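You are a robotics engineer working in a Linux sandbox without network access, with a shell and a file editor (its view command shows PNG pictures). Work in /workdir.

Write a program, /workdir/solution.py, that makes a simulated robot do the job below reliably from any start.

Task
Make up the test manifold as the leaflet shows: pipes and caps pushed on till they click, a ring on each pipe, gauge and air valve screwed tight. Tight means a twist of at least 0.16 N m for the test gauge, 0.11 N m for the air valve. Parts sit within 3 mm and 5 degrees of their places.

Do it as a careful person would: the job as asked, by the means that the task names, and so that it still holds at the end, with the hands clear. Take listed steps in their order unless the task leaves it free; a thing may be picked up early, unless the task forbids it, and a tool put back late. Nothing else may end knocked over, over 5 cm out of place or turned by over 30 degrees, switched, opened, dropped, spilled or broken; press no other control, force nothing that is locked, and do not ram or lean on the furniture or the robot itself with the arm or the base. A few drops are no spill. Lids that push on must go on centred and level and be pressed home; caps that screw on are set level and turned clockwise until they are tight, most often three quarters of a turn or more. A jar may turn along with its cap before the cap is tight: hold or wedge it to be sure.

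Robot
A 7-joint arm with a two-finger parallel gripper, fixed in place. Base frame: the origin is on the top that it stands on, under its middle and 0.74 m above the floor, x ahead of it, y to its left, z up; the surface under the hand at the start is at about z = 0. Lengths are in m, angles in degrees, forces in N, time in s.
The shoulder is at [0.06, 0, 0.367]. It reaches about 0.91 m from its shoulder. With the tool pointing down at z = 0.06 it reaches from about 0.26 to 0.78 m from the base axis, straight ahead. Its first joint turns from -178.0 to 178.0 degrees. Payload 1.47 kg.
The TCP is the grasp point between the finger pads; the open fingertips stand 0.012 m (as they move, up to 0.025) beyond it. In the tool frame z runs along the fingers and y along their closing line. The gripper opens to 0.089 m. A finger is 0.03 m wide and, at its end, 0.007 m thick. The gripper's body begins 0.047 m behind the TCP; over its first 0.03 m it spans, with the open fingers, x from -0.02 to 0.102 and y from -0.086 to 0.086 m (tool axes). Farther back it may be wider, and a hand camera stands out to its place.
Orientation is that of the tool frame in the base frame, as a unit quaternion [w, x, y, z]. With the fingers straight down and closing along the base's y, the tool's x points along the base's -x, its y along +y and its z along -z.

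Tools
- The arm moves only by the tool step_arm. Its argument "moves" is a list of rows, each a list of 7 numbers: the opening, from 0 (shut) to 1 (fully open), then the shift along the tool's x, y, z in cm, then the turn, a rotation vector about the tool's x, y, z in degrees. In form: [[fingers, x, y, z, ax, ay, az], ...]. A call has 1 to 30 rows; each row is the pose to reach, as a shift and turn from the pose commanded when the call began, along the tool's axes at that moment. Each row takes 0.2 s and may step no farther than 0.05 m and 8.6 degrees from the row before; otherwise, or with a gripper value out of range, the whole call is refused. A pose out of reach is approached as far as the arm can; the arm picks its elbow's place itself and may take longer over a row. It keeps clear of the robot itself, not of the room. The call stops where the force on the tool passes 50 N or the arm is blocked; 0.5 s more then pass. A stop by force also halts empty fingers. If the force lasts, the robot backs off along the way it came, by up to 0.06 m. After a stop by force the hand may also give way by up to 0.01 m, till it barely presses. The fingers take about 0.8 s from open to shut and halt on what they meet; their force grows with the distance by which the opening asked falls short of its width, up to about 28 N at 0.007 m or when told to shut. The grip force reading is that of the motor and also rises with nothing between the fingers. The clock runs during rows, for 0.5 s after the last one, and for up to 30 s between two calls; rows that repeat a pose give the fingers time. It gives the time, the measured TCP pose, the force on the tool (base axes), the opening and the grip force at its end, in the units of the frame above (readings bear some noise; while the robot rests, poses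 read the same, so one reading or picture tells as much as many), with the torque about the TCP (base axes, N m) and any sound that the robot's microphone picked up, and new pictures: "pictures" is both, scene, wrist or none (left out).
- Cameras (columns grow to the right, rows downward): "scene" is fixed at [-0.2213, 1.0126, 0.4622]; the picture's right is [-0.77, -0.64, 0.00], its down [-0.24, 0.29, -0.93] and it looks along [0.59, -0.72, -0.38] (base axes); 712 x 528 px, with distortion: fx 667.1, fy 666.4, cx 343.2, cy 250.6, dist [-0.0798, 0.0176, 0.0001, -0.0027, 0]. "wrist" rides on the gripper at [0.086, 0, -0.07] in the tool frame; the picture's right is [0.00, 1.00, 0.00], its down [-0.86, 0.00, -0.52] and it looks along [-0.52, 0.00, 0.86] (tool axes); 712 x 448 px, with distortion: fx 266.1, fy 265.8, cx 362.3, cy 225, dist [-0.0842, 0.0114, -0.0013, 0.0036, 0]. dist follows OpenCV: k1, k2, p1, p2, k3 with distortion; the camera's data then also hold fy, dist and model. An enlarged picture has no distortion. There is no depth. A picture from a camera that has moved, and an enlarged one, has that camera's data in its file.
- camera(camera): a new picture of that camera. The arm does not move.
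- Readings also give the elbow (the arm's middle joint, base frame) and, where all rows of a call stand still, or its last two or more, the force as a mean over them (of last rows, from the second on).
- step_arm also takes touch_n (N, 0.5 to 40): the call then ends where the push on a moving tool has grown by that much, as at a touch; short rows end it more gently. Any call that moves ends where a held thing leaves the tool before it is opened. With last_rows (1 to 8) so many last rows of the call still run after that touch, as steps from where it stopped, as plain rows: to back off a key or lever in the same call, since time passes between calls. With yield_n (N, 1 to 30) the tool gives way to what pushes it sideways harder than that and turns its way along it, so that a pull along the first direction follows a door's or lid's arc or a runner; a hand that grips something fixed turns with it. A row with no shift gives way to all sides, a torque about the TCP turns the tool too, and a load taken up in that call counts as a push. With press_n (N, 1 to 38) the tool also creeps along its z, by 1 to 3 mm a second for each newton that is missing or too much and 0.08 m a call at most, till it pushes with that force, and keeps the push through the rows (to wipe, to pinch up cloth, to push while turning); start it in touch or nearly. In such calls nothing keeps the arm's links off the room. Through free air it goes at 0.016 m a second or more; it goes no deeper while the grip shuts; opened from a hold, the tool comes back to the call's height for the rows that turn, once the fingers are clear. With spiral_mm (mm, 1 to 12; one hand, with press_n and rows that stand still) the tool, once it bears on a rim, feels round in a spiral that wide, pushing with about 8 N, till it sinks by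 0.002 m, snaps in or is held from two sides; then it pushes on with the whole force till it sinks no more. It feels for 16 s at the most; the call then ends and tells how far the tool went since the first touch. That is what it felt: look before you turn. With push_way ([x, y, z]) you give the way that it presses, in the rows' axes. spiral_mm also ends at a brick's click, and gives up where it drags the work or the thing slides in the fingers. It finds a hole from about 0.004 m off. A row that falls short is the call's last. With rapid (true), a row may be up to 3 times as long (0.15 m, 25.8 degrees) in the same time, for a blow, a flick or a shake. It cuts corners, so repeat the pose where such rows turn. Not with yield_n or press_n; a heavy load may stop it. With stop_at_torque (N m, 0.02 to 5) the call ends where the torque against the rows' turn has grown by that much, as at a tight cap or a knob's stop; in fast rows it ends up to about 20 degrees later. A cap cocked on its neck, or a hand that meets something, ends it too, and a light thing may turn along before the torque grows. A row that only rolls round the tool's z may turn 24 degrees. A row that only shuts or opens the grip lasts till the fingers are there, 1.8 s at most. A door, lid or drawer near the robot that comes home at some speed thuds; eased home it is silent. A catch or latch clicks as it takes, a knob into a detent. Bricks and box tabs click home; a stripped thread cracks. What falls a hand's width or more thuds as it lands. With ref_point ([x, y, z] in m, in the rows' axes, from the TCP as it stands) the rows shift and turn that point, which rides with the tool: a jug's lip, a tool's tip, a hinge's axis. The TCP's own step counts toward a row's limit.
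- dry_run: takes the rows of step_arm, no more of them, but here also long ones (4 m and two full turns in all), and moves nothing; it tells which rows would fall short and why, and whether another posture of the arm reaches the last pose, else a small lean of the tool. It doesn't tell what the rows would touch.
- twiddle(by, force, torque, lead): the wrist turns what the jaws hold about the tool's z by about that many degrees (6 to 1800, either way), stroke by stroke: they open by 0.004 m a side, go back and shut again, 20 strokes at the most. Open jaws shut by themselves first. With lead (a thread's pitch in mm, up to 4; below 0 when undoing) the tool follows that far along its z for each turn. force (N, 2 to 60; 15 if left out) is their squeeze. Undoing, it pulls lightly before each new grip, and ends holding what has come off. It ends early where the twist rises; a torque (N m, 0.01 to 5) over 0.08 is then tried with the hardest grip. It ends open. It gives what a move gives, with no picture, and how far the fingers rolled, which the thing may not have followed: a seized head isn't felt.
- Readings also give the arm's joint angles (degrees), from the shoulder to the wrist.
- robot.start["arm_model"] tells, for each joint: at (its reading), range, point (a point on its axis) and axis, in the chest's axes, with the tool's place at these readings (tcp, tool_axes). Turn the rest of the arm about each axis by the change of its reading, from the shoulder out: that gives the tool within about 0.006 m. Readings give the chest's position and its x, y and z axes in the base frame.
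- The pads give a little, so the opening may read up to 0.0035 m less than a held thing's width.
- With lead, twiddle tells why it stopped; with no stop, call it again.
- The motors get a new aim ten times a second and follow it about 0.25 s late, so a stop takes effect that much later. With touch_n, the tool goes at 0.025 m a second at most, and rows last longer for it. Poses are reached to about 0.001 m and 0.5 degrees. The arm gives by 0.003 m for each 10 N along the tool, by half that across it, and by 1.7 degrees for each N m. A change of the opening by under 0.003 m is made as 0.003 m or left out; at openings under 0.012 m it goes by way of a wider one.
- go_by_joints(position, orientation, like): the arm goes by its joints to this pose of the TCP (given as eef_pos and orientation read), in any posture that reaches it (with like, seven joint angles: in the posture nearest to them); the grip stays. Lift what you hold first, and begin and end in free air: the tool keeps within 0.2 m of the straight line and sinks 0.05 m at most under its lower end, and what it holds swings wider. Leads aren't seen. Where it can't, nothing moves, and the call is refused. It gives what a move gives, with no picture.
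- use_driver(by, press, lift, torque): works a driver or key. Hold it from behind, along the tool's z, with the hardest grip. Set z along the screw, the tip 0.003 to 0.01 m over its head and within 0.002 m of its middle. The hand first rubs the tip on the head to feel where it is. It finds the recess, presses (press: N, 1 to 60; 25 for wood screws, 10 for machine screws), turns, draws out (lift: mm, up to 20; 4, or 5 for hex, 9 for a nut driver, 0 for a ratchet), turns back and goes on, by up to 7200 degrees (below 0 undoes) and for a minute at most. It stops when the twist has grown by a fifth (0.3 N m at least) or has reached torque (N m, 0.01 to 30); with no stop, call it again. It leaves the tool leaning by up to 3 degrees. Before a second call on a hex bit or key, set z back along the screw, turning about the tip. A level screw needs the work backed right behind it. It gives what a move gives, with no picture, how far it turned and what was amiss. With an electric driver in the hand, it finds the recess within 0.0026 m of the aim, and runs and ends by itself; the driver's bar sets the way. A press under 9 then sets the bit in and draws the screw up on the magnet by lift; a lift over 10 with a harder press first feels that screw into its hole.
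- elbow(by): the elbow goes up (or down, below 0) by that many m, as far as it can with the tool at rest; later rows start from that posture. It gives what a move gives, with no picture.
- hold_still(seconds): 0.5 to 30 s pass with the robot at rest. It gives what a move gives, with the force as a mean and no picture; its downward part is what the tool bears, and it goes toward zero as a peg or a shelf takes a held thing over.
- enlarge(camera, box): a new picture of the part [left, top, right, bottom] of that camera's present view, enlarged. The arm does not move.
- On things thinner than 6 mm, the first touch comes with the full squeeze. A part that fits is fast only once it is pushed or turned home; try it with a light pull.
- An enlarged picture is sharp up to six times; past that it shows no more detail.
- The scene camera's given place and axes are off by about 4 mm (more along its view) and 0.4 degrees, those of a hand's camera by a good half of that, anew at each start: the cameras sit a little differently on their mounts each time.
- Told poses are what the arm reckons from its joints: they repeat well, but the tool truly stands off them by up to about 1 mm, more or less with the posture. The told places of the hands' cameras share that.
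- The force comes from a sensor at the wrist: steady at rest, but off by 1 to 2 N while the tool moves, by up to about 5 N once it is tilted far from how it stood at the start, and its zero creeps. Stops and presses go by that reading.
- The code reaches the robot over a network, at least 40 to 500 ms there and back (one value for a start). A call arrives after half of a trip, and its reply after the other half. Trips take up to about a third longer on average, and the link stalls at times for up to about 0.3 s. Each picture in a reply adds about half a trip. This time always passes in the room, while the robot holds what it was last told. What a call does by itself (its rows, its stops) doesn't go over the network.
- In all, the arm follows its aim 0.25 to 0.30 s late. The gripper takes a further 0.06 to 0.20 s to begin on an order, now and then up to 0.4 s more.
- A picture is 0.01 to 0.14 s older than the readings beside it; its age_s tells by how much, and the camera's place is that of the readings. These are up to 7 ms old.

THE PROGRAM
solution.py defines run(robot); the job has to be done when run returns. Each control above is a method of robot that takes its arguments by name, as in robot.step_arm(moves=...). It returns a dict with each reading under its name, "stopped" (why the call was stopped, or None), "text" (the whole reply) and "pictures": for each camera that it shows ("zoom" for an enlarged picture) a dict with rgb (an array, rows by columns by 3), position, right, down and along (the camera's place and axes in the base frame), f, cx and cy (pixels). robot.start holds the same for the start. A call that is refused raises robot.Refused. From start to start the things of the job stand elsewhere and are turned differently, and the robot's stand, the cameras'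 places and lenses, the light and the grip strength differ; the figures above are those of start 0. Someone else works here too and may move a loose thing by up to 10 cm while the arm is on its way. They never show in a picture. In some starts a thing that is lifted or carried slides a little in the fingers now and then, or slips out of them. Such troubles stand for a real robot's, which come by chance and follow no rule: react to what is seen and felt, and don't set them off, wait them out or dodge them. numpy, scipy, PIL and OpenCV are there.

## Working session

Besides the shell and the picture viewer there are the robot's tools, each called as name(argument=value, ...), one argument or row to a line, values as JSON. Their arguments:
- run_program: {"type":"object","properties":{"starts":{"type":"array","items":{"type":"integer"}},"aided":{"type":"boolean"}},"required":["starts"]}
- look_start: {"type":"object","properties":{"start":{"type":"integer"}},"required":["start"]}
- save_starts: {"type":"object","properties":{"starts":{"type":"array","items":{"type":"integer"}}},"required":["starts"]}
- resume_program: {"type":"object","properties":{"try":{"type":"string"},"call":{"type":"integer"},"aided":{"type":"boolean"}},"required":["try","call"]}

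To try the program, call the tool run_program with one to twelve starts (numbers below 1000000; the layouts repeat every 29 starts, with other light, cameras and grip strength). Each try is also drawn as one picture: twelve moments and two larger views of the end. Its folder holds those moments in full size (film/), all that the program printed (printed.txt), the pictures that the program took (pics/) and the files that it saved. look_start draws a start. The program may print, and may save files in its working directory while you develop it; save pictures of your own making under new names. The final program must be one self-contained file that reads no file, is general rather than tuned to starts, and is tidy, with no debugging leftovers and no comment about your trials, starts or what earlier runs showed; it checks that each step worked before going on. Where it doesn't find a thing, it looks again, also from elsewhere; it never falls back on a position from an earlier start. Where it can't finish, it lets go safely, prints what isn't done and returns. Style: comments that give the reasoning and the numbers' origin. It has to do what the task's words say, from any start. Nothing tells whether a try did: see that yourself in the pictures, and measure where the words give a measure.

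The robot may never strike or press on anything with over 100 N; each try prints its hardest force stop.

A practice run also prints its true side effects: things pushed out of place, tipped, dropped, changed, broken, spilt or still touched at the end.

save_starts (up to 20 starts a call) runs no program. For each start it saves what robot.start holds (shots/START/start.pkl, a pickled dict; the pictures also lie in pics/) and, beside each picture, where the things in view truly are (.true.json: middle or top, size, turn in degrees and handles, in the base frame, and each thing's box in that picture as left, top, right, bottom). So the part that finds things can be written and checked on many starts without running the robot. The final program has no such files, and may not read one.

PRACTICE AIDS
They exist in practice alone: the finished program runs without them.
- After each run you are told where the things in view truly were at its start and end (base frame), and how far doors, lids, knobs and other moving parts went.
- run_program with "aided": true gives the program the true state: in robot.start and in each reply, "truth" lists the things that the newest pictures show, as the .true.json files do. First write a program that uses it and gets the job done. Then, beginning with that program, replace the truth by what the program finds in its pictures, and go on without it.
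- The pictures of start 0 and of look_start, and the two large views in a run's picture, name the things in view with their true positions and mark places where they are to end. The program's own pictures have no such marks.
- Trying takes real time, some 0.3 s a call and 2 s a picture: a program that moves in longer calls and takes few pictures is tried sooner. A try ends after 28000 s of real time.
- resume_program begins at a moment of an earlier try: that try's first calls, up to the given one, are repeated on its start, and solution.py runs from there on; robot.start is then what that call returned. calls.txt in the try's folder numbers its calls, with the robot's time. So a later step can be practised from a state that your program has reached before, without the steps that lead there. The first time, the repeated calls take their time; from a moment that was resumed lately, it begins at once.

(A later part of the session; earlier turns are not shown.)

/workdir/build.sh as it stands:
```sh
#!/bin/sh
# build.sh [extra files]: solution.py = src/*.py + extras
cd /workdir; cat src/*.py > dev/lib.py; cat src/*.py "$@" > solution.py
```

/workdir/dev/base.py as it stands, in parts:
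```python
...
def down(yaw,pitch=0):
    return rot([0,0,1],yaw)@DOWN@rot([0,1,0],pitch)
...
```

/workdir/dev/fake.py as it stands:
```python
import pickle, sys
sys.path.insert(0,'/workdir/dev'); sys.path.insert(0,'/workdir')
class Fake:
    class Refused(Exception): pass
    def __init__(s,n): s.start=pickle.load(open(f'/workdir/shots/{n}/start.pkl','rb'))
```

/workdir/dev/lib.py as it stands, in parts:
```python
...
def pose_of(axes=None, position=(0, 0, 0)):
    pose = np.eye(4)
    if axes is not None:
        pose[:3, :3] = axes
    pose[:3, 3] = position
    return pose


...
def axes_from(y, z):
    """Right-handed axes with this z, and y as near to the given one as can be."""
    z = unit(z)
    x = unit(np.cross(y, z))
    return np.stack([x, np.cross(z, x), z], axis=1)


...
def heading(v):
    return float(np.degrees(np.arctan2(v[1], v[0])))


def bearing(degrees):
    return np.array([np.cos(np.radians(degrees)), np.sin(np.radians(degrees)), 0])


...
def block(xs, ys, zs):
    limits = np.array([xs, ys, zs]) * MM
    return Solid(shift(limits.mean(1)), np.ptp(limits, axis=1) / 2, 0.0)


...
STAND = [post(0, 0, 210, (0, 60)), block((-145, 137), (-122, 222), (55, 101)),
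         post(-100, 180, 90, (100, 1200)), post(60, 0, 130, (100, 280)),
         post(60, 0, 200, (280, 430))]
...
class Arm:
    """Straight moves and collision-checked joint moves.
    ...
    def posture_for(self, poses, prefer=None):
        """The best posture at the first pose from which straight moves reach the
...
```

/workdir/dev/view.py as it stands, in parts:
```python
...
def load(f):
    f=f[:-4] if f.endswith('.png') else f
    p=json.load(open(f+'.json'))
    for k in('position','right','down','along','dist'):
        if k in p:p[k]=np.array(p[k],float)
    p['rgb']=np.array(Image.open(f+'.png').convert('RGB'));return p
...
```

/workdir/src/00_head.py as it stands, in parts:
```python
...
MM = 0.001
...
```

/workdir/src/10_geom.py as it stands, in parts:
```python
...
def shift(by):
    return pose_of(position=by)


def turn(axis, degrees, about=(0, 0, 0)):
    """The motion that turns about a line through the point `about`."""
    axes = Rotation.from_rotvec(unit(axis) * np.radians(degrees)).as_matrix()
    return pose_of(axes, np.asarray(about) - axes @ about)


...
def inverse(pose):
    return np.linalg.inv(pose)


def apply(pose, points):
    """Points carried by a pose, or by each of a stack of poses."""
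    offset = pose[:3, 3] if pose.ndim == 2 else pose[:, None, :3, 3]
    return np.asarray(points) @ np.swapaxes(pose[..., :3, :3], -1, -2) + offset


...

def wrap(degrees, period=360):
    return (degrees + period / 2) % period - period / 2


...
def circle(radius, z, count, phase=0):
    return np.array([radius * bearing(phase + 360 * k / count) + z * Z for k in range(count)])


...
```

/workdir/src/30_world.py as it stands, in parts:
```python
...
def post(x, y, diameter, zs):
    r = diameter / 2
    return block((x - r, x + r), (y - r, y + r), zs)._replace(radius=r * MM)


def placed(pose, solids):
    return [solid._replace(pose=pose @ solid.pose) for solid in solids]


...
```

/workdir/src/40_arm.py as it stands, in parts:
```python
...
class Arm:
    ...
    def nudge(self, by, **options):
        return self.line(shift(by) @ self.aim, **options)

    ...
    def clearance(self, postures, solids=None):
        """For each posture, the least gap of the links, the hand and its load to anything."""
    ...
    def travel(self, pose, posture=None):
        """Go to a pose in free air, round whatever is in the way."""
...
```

```bash
cd /workdir && cat > tmp/t1.py <<'EOF'
import sys; sys.path.insert(0,'dev')
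from fake import *
from lib import *
r=Fake(0)
arm=Arm(r,lambda:STAND+[block((-1500,1500),(-1500,1500),(0,275))])
CAM=np.array([.086,0,-.07])
def leaning(az,p): return axes_from(bearing(az+90),-Z*np.cos(np.radians(p))+bearing(az)*np.sin(np.radians(p)))
def view_pose(pt,az,s,d):
    A=leaning(az,s-13); return pose_of(A,pt-leaning(az,s)[:,2]*d-A@CAM)
for rr,s,d in [(.3,10,.45),(.3,15,.45),(.3,20,.46),(.66,-10,.45),(.66,-5,.45),(.66,0,.45)]:
    for az in(0,-112,112):
        P=view_pose(arm.kin.shoulder*(1,1,0)+bearing(az)*rr,az+180,s,d)
        f=arm.posture_for([P]);print(rr,s,d,az,P[:3,3].round(3),None if f is None else (np.degrees(f[0]).round(),round(f[1],2)))
import json,glob
az=[]
for n in range(29):
    th={}
    for f in glob.glob(f'shots/{n}/pics/*.true.json'):
        for t in json.load(open(f))['things']: th[(t['name'],tuple(t.get('centre',t.get('top',[0,0,0]))))]=t
    a=[(heading(np.array(k[1])-[.06,0,0])) for k in th if any(w in k[0] for w in('ring','stub','cap','gauge','valve'))]
    az.append((n,len(a),round(min(a)),round(max(a))))
print(az)
print(sorted({k[0] for k in th}))
EOF
python3 tmp/t1.py
```

```text
0.3 10 0.45 0 [0.356 0.    0.369] (array([ -0., -39.,  -0., 144.,  -0.,  72.,   0.]), 0.59)
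0.3 10 0.45 -112 [-0.051 -0.274  0.369] (array([-112.,  -39.,   -0.,  144.,   -0.,   72.,    0.]), 0.95)
0.3 10 0.45 112 [-0.051  0.274  0.369] None
0.3 15 0.45 0 [0.388 0.    0.368] (array([ -0., -28.,  -0., 136.,  -0.,  74.,   0.]), 0.59)
0.3 15 0.45 -112 [-0.063 -0.304  0.368] (array([-112.,  -28.,   -0.,  136.,   -0.,   74.,    0.]), 0.95)
0.3 15 0.45 112 [-0.063  0.304  0.368] (array([161., -37., -38., 135., -22.,  79.,  21.]), 1.37)
0.3 20 0.46 0 [0.423 0.    0.373] (array([ -0., -16.,  -0., 125.,  -0.,  78.,   0.]), 0.59)
0.3 20 0.46 -112 [-0.076 -0.337  0.373] (array([-112.,  -16.,   -0.,  125.,   -0.,   78.,    0.]), 0.95)
0.3 20 0.46 112 [-0.076  0.337  0.373] (array([149., -19., -32., 125.,  -9.,  79.,   9.]), 0.84)
0.66 -10 0.45 0 [0.59  0.    0.345] (array([ -0.,  -4.,  -0., 126.,  -0.,  34.,   0.]), 0.59)
0.66 -10 0.45 -112 [-0.139 -0.491  0.345] (array([-112.,   -4.,   -0.,  126.,   -0.,   34.,    0.]), 0.95)
0.66 -10 0.45 112 [-0.139  0.492  0.345] (array([  76.,   28.,   54.,   87.,  147.,  -55., -155.]), 1.8)
0.66 -5 0.45 0 [0.621 0.    0.355] (array([ -0.,   4.,  -0., 114.,   0.,  44.,   0.]), 0.59)
0.66 -5 0.45 -112 [-0.15  -0.52   0.355] (array([-112.,    4.,   -0.,  114.,    0.,   44.,    0.]), 0.95)
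0.66 -5 0.45 112 [-0.15   0.52   0.355] (array([ 59.,   7.,  55., 114.,  -8.,  45.,   6.]), 0.94)
0.66 0 0.45 0 [0.652 0.    0.362] (array([-0., 13., -0., 99.,  0., 55.,  0.]), 0.59)
0.66 0 0.45 -112 [-0.162 -0.549  0.362] (array([-112.,   13.,   -0.,   99.,    0.,   55.,    0.]), 0.95)
0.66 0 0.45 112 [-0.162  0.549  0.362] (array([ 73.,  17.,  44.,  99., -15.,  56.,  10.]), 0.93)
[(0, 14, -28, 69), (1, 14, -112, -23), (2, 15, -48, 89), (3, 14, -64, 35), (4, 15, -79, 51), (5, 14, -70, 41), (6, 14, -71, 36), (7, 13, -14, 87), (8, 14, -69, 35), (9, 14, -66, 40), (10, 14, 13, 78), (11, 14, -78, 26), (12, 14, 16, 80), (13, 15, -37, 83), (14, 14, -81, 43), (15, 14, -60, 67), (16, 14, -33, 77), (17, 14, -39, 49), (18, 14, -42, 79), (19, 14, -40, 40), (20, 15, -21, 79), (21, 14, -4, 87), (22, 14, -12, 93), (23, 14, -35, 74), (24, 14, -45, 29), (25, 14, -40, 82), (26, 14, -29, 52), (27, 13, -16, 83), (28, 14, -11, 78)]
['air valve', 'black crimp ring', 'blue pipe stub', 'gauge block', 'leaflet', 'manifold board', 'push-fit cap', 'red pipe stub', 'test gauge']
```

```bash
cd /workdir
python3 - <<'EOF'
s=open('src/10_geom.py').read()
s=s.replace('''def wrap(degrees''','''def leaning(azimuth, pitch):
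    """Tool axes with the fingers down, swung by `pitch` toward the azimuth, which is
    also the way that the hand camera faces. The closing line stays level."""
    pitch = np.radians(pitch)
    return axes_from(bearing(azimuth + 90), np.sin(pitch) * bearing(azimuth) - np.cos(pitch) * Z)


def wrap(degrees''')
open('src/10_geom.py','w').write(s)
EOF
cat > src/50_eye.py <<'EOF'
# ---------------------------------------------------------------- the hand camera

class Picture:
    """An enlarged picture, which has no distortion."""

    def __init__(self, eye, data):
        self.eye = eye
        self.rgb = np.asarray(data["rgb"])
        self.told = camera_pose(data)
        self.f, self.centre = data["f"], np.array([data["cx"], data["cy"]])


def camera_pose(data):
    return pose_of(axes_from(data["down"], data["along"]), data["position"])


class Eye:
    """The hand camera."""

    FREE_ROWS = 0.59        # the share of the picture above the open fingers
    SIGHT = 13              # the middle of that share is this far off the tool's z

    def __init__(self, robot, arm):
        self.robot, self.arm = robot, arm
        data = robot.start["pictures"]["wrist"]
        self.mount = inverse(arm.pose) @ camera_pose(data)
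        self.error = np.eye(4)          # from the told mount to the true one
        self.size = np.array(data["rgb"].shape[1::-1])
        self.lens = np.array([[data["f"], 0, data["cx"]], [0, data["fy"], data["cy"]], [0, 0, 1]])
        self.distortion = np.array(data["dist"], float)

    def stance(self, point, azimuth, slant, distance):
        """The tool pose that sees the point, facing the azimuth at `slant` from straight down."""
        axes = leaning(azimuth, slant - self.SIGHT)
        return pose_of(axes, point - leaning(azimuth, slant)[:, 2] * distance - axes @ self.mount[:3, 3])

    def shoot(self, points):
        """An enlarged picture that takes in these points, as far as the camera sees them."""
        local = apply(inverse(self.arm.pose @ self.mount), points)
        local[:, :2] = np.clip(local[:, :2] / np.maximum(local[:, 2:], MM), -1.5, 1.5)
        local[:, 2] = 1
        pixels = cv2.projectPoints(local, np.zeros(3), np.zeros(3), self.lens, self.distortion)[0][:, 0]
        low, high = np.clip(pixels.min(0), 0, self.size), np.clip(pixels.max(0), 0, self.size)
        # Enlarging keeps the picture's shape, and adds no detail past six times.
        half = self.size * np.clip(((high - low) / self.size).max(), 1 / 6, 1) / 2
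        middle = np.clip((low + high) / 2, half, self.size - half)
        box = np.r_[middle - half, middle + half].round().astype(int).tolist()
        return Picture(self, self.robot.enlarge(camera="wrist", box=box)["pictures"]["zoom"])


EOF
cat > dev/c1.py <<'EOF'
import pickle
def truth_solids(th):
    S=[]
    for t in th:
        if 'centre' not in t or 'size' not in t: continue
        P=shift(t['centre'])@turn(Z,t.get('yaw',0))
        sz=np.array(t['size'])*1000
        if t['name']=='leaflet' or t['name'] in('manifold board','gauge block'):
            S+=placed(P,[block((-sz[0]/2,sz[0]/2),(-sz[1]/2,sz[1]/2),(-sz[2]/2,sz[2]/2))])
        elif 'stub' in t['name']: S+=placed(P,[post(0,0,18,(-60,45))])
    return S
def run(robot):
    solids=[STAND+[block((-1500,1500),(-1500,1500),(0,275))]]
    arm=Arm(robot,lambda:solids[0]);eye=Eye(robot,arm)
    TH={};LOG=[]
    enl=robot.enlarge
    class R:
        def enlarge(s,**k):
            r=enl(**k);s.r=r
            for t in r.get('truth') or []:
                TH[(t['name'],tuple(t.get('centre',t.get('top',[0,0,0]))))]=t
            return r
    eye.robot=R()
    def shot(tag,pts):
        p=eye.shoot(pts);d=dict(eye.robot.r['pictures']['zoom']);LOG.append((tag,d,arm.pose,arm.aim,eye.robot.r.get('truth')))
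        print(tag,p.rgb.shape,round(p.f),'aimerr',((arm.pose-arm.aim)[:3,3]*1000).round(1),np.degrees(arm.posture).round())
    arm.nudge(Z*max(0,.36-arm.pose[2,3]))
    foot=arm.kin.shoulder*(1,1,0)
    for r,s,azs in((.3,20,(-100,-50,0,50,95)),(.66,-5,(95,56,17,-22,-61,-100))):
        for az in azs:
            pt=foot+bearing(az)*r
            try: arm.travel(eye.stance(pt,az+180,s,.46))
            except Setback as e: print('FAIL',r,az,e);continue
            shot(('survey',r,az),pt+circle(.22,0,12))
    th=list(TH.values())
    solids[0]=STAND+truth_solids(th)
    rng=np.random.default_rng(int(abs(robot.start['eef_pos'][0])*1e4))
    def view(tag,pt,half,d,prefs):
        for az,s in prefs:
            P=eye.stance(pt,az,s,d);f=arm.posture_for([P])
            if f is None or arm.clearance(f[0][None])[0]<.025: continue
            try: arm.travel(P,f[0])
            except Setback as e: print('FAIL',tag,e);continue
            shot(tag,pt+circle(half,0,12));return
        print('NOVIEW',tag)
    b=[t for t in th if t['name']=='manifold board'][0]
    pt=np.array(b['centre'])*(1,1,0)+.08*Z
    for a in(0,90,180,270):
        view(('board',a),pt,.12,.27,[(b['yaw']+a+da,s) for s in(35,25,15) for da in(0,20,-20)])
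    for name in('test gauge','air valve','black crimp ring','push-fit cap','red pipe stub'):
        c=[t for t in th if t['name']==name]
        if not c: print('NOTRUTH',name);continue
        t=c[rng.integers(len(c))];pt=np.array(t['centre']);h=heading(pt-foot)+180
        view((name,0,t['centre']),pt,.07,.24,[(h+da,s) for s in(5,20,-15,35,-30) for da in(0,40,-40,180)])
        view((name,1,t['centre']),pt,.05,.19,[(h+da,s) for s in(35,25,10,-10,-25) for da in rng.permutation([60,-60,100,-100,140,-140])])
    arm.nudge(Z*.05)
    pickle.dump((LOG,list(TH.values())),open('data.pkl','wb'))
    print(' '*3000)
EOF
./build.sh dev/c1.py && python3 -c "import solution"
```

```text
(no output)
```

run_program(
  starts=[0,1],
  aided=true,
)

```text
start 0: the program ran to its end; ended at 101 s after 79 calls; force stops 0; side effects: none; picture: runs/012_start0/film.png
truly, at the start (base frame, m): black crimp ring middle [0.517, 0.611, 0.004], turned -76.0 degrees; black crimp ring middle [0.191, 0.346, 0.004], turned -85.0 degrees; black crimp ring middle [0.36, 0.723, 0.004], turned 36.0 degrees; black crimp ring middle [0.307, 0.584, 0.004], turned -130.0 degrees; blue pipe stub middle [0.367, 0.621, 0.061], turned -89.0 degrees; blue pipe stub middle [0.427, 0.571, 0.061], turned -89.0 degrees; red pipe stub middle [0.367, 0.571, 0.061], turned -89.0 degrees; red pipe stub middle [0.427, 0.621, 0.061], turned -89.0 degrees; push-fit cap middle [0.476, 0.227, 0.014], turned -172.0 degrees; push-fit cap middle [0.308, 0.094, 0.014], turned 158.0 degrees; push-fit cap middle [0.361, -0.076, 0.014], turned 72.0 degrees; push-fit cap middle [0.221, -0.084, 0.014], turned -161.0 degrees; test gauge middle [0.328, 0.011, 0.012], turned -50.0 degrees; gauge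 block middle [0.42, 0.04, 0.01], turned -90.0 degrees; leaflet middle [0.621, 0.315, 0.133], turned -92.0 degrees; thread tape spool middle [0.65, -0.1, 0.008], turned -90.0 degrees
truly, at the end (base frame, m): black crimp ring middle [0.517, 0.611, 0.004], turned -76.0 degrees; black crimp ring middle [0.191, 0.346, 0.004], turned -85.0 degrees; black crimp ring middle [0.36, 0.723, 0.004], turned 36.0 degrees; black crimp ring middle [0.307, 0.584, 0.004], turned -130.0 degrees; blue pipe stub middle [0.367, 0.621, 0.061], turned -89.0 degrees; blue pipe stub middle [0.427, 0.571, 0.061], turned -89.0 degrees; red pipe stub middle [0.367, 0.571, 0.061], turned -89.0 degrees; red pipe stub middle [0.427, 0.621, 0.061], turned -89.0 degrees; push-fit cap middle [0.476, 0.227, 0.014], turned -172.0 degrees; push-fit cap middle [0.308, 0.094, 0.014], turned 158.0 degrees; push-fit cap middle [0.361, -0.076, 0.014], turned 72.0 degrees; push-fit cap middle [0.221, -0.084, 0.014], turned -161.0 degrees; test gauge middle [0.328, 0.011, 0.012], turned -50.0 degrees; peg block middle [0.397, 0.596, 0.017], turned -89.0 degrees; manifold board middle [0.35, 0.32, 0.041], turned -90.0 degrees; leaflet middle [0.621, 0.315, 0.133], turned -92.0 degrees

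start 1: the program ran to its end; ended at 138 s after 86 calls; force stops 0; side effects: none; picture: runs/012_start1/film.png
truly, at the start (base frame, m): black crimp ring middle [0.645, -0.404, 0.004], turned -18.0 degrees; black crimp ring middle [0.452, -0.463, 0.004], turned 140.0 degrees; black crimp ring middle [0.64, -0.538, 0.004], turned -57.0 degrees; black crimp ring middle [0.455, -0.168, 0.004], turned -137.0 degrees; blue pipe stub middle [0.652, -0.267, 0.061], turned 173.0 degrees; blue pipe stub middle [0.595, -0.321, 0.061], turned 173.0 degrees; red pipe stub middle [0.602, -0.261, 0.061], turned 173.0 degrees; red pipe stub middle [0.645, -0.327, 0.061], turned 173.0 degrees; push-fit cap middle [0.401, -0.179, 0.014], turned 135.0 degrees; push-fit cap middle [0.14, -0.303, 0.014], turned 26.0 degrees; push-fit cap middle [0.01, -0.621, 0.014], turned -22.0 degrees; push-fit cap middle [-0.028, -0.216, 0.014], turned -82.0 degrees; test gauge middle [0.348, -0.478, 0.012], turned -140.0 degrees; air valve middle [0.215, -0.155, 0.009], turned -144.0 degrees; manifold board middle [0.37, -0.35, 0.041], turned 180.0 degrees; peg block middle [0.623, -0.294, 0.017], turned 173.0 degrees
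truly, at the end (base frame, m): black crimp ring middle [0.645, -0.404, 0.004], turned -18.0 degrees; black crimp ring middle [0.452, -0.463, 0.004], turned 140.0 degrees; black crimp ring middle [0.64, -0.538, 0.004], turned -57.0 degrees; black crimp ring middle [0.455, -0.168, 0.004], turned -137.0 degrees; blue pipe stub middle [0.652, -0.267, 0.061], turned 173.0 degrees; blue pipe stub middle [0.595, -0.321, 0.061], turned 173.0 degrees; red pipe stub middle [0.602, -0.261, 0.061], turned 173.0 degrees; red pipe stub middle [0.645, -0.327, 0.061], turned 173.0 degrees; push-fit cap middle [0.401, -0.179, 0.014], turned 135.0 degrees; push-fit cap middle [0.14, -0.303, 0.014], turned 26.0 degrees; push-fit cap middle [0.01, -0.621, 0.014], turned -22.0 degrees; push-fit cap middle [-0.028, -0.216, 0.014], turned -82.0 degrees; test gauge middle [0.348, -0.478, 0.012], turned -140.0 degrees; air valve middle [0.215, -0.155, 0.009], turned -144.0 degrees; peg block middle [0.623, -0.294, 0.017], turned 173.0 degrees; manifold board middle [0.37, -0.35, 0.041], turned 180.0 degrees
```

```bash
cd /workdir; cat runs/012_start1/printed.txt | cut -c1-200; cat > dev/data.py <<'EOF'
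import sys,pickle,glob; sys.path.insert(0,'/workdir/dev'); sys.path.insert(0,'/workdir')
import numpy as np, cv2
from PIL import Image
def data(n):
    f=sorted(glob.glob(f'/workdir/runs/*_start{n}/data.pkl'))[-1]; return pickle.load(open(f,'rb'))
def sheet(ims,out,cols,scale=1,labels=None):
    ims=[cv2.resize(np.ascontiguousarray(i),None,fx=scale,fy=scale,interpolation=cv2.INTER_AREA) if scale!=1 else np.ascontiguousarray(i).copy() for i in ims]
    ims=[np.dstack([i]*3) if i.ndim==2 else i for i in ims]
    H=max(i.shape[0] for i in ims);W=max(i.shape[1] for i in ims);R=-(-len(ims)//cols)
    S=np.zeros((R*H,cols*W,3),np.uint8)
    for k,i in enumerate(ims):
        i=np.ascontiguousarray(i)
        if labels: cv2.putText(i,str(labels[k]),(2,12),0,.42,(0,255,0),1)
        S[k//cols*H:k//cols*H+i.shape[0],k%cols*W:k%cols*W+i.shape[1]]=i
    Image.fromarray(S).save(out)
EOF
python3 -c "
import sys; sys.path.insert(0,'dev')
from data import *
L,T=data(1)
sheet([l[1]['rgb'] for l in L if l[0][0]=='survey'],'tmp/m.png',3,.66,[l[0] for l in L])
print({k:v for k,v in L[0][1].items() if k!='rgb'}); print(sorted({t['name'] for t in T}))
"
```

```text
('survey', 0.3, -100) (449, 712, 3) 450 aimerr [-0.4  0.1 -0.7] [-95. -16.  -4. 125.  -1.  78.   1.]
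('survey', 0.3, -50) (449, 712, 3) 453 aimerr [ 0.1 -0.1 -0.2] [-49. -16.  -1. 124.  -0.  78.   0.]
('survey', 0.3, 0) (449, 712, 3) 450 aimerr [0.3 0.  0.5] [ -0. -16.   0. 124.  -0.  78.   0.]
('survey', 0.3, 50) (449, 712, 3) 453 aimerr [-0.2  0.1  0.2] [ 48. -16.   1. 124.   0.  79.  -0.]
('survey', 0.3, 95) (449, 712, 3) 451 aimerr [-0.6  0.   0. ] [ 96. -16.  -0. 125.   0.  78.   0.]
('survey', 0.66, 95) (449, 712, 3) 405 aimerr [-0.4 -0.2  0.1] [ 93.   4.   2. 112.  -0.  46.   0.]
('survey', 0.66, 56) (449, 712, 3) 403 aimerr [ 0.1  0.2 -0.1] [ 68.   4. -12. 112.   1.  46.  -1.]
('survey', 0.66, 17) (449, 712, 3) 409 aimerr [ 0.5 -0.1 -0.1] [ 20.   4.  -3. 112.   0.  46.  -0.]
('survey', 0.66, -22) (449, 712, 3) 405 aimerr [-0.1 -0.7 -0.4] [-20.   3.  -2. 113.   0.  46.  -0.]
('survey', 0.66, -61) (449, 712, 3) 404 aimerr [ 0.5 -0.4  0.2] [-56.   4.  -5. 112.   0.  46.  -1.]
('survey', 0.66, -100) (449, 712, 3) 408 aimerr [-0.1  0.  -0.3] [-91.   4.  -9. 112.   1.  46.  -1.]
('board', 0) (449, 712, 3) 500 aimerr [-0.3  0.1  0.2] [-37.  23.  -1.  96. -13.  80. -34.]
('board', 90) (449, 712, 3) 498 aimerr [-0.3 -0.4 -0.2] [ -39.  -10.    0.  143.  -29.   37. -106.]
('board', 180) (449, 712, 3) 500 aimerr [0.  0.1 0.4] [-56.  -8.  -4. 140.  29.  41.  98.]
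('board', 270) (449, 712, 3) 497 aimerr [-0.5 -0.1 -0.3] [-56.  25.  -2.  93.  12.  82.  28.]
('test gauge', 0, [0.348, -0.478, 0.012]) (449, 712, 3) 704 aimerr [-0.1  0.1  0.5] [-60.  13.   1. 154.   1. -15.  -1.]
('test gauge', 1, [0.348, -0.478, 0.012]) (449, 712, 3) 887 aimerr [ 0.3 -0.3  0.1] [-59.  26.   1. 121. -45.  21. -98.]
('air valve', 0, [0.215, -0.155, 0.009]) (449, 712, 3) 692 aimerr [-0.2  0.1 -0.1] [  10.  -26.  -60.  159.  -31.   47. -157.]
('air valve', 1, [0.215, -0.155, 0.009]) (449, 712, 3) 919 aimerr [-0.2 -0.3 -0.1] [-55. -11.  -3. 166.  24.  42.  27.]
('black crimp ring', 0, [0.64, -0.538, 0.004]) (449, 712, 3) 709 aimerr [-0.2  0.1  0.3] [-21.  53. -17.  81. -16.  32.  66.]
('black crimp ring', 1, [0.64, -0.538, 0.004]) (449, 712, 3) 786 aimerr [-0.4 -0.1  0.2] [-29.  78.  -9.  36. -15.  60.  80.]
('push-fit cap', 0, [-0.028, -0.216, 0.014]) (449, 712, 3) 678 aimerr [-0.4  0.1  0.2] [-156.  -17.   46.  157.   18.   45.  166.]
('push-fit cap', 1, [-0.028, -0.216, 0.014]) (449, 712, 3) 887 aimerr [-0.1  0.1 -0.1] [-128.   -9.    3.  163.   25.   44.   27.]
('red pipe stub', 0, [0.645, -0.327, 0.061]) (449, 712, 3) 673 aimerr [-0.3  0.2  0.6] [-29.  29.  -0.  99.   0.  45.  -0.]
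('red pipe stub', 1, [0.645, -0.327, 0.061]) (449, 712, 3) 895 aimerr [ 0.4 -0.1  0.4] [ -22.   38.   -5.   94.  -22.   35. -120.]
                                                                                                                                                                                                        
{'position': array([-0.0189, -0.4503,  0.4321]), 'right': array([-0.9848,  0.1736,  0.0026]), 'down': array([0.1381, 0.774 , 0.6179]), 'along': array([ 0.1053,  0.6089, -0.7862]), 'f': 450.5, 'cx': 362.1, 'cy': 425.4, 'age_s': 0.023}
['air valve', 'black crimp ring', 'blue pipe stub', 'blue tape roll', 'gauge block', 'green wall tile', 'leaflet', 'manifold board', 'peg block', 'push-fit cap', 'red pipe stub', 'test gauge', 'thread tape spool']
```

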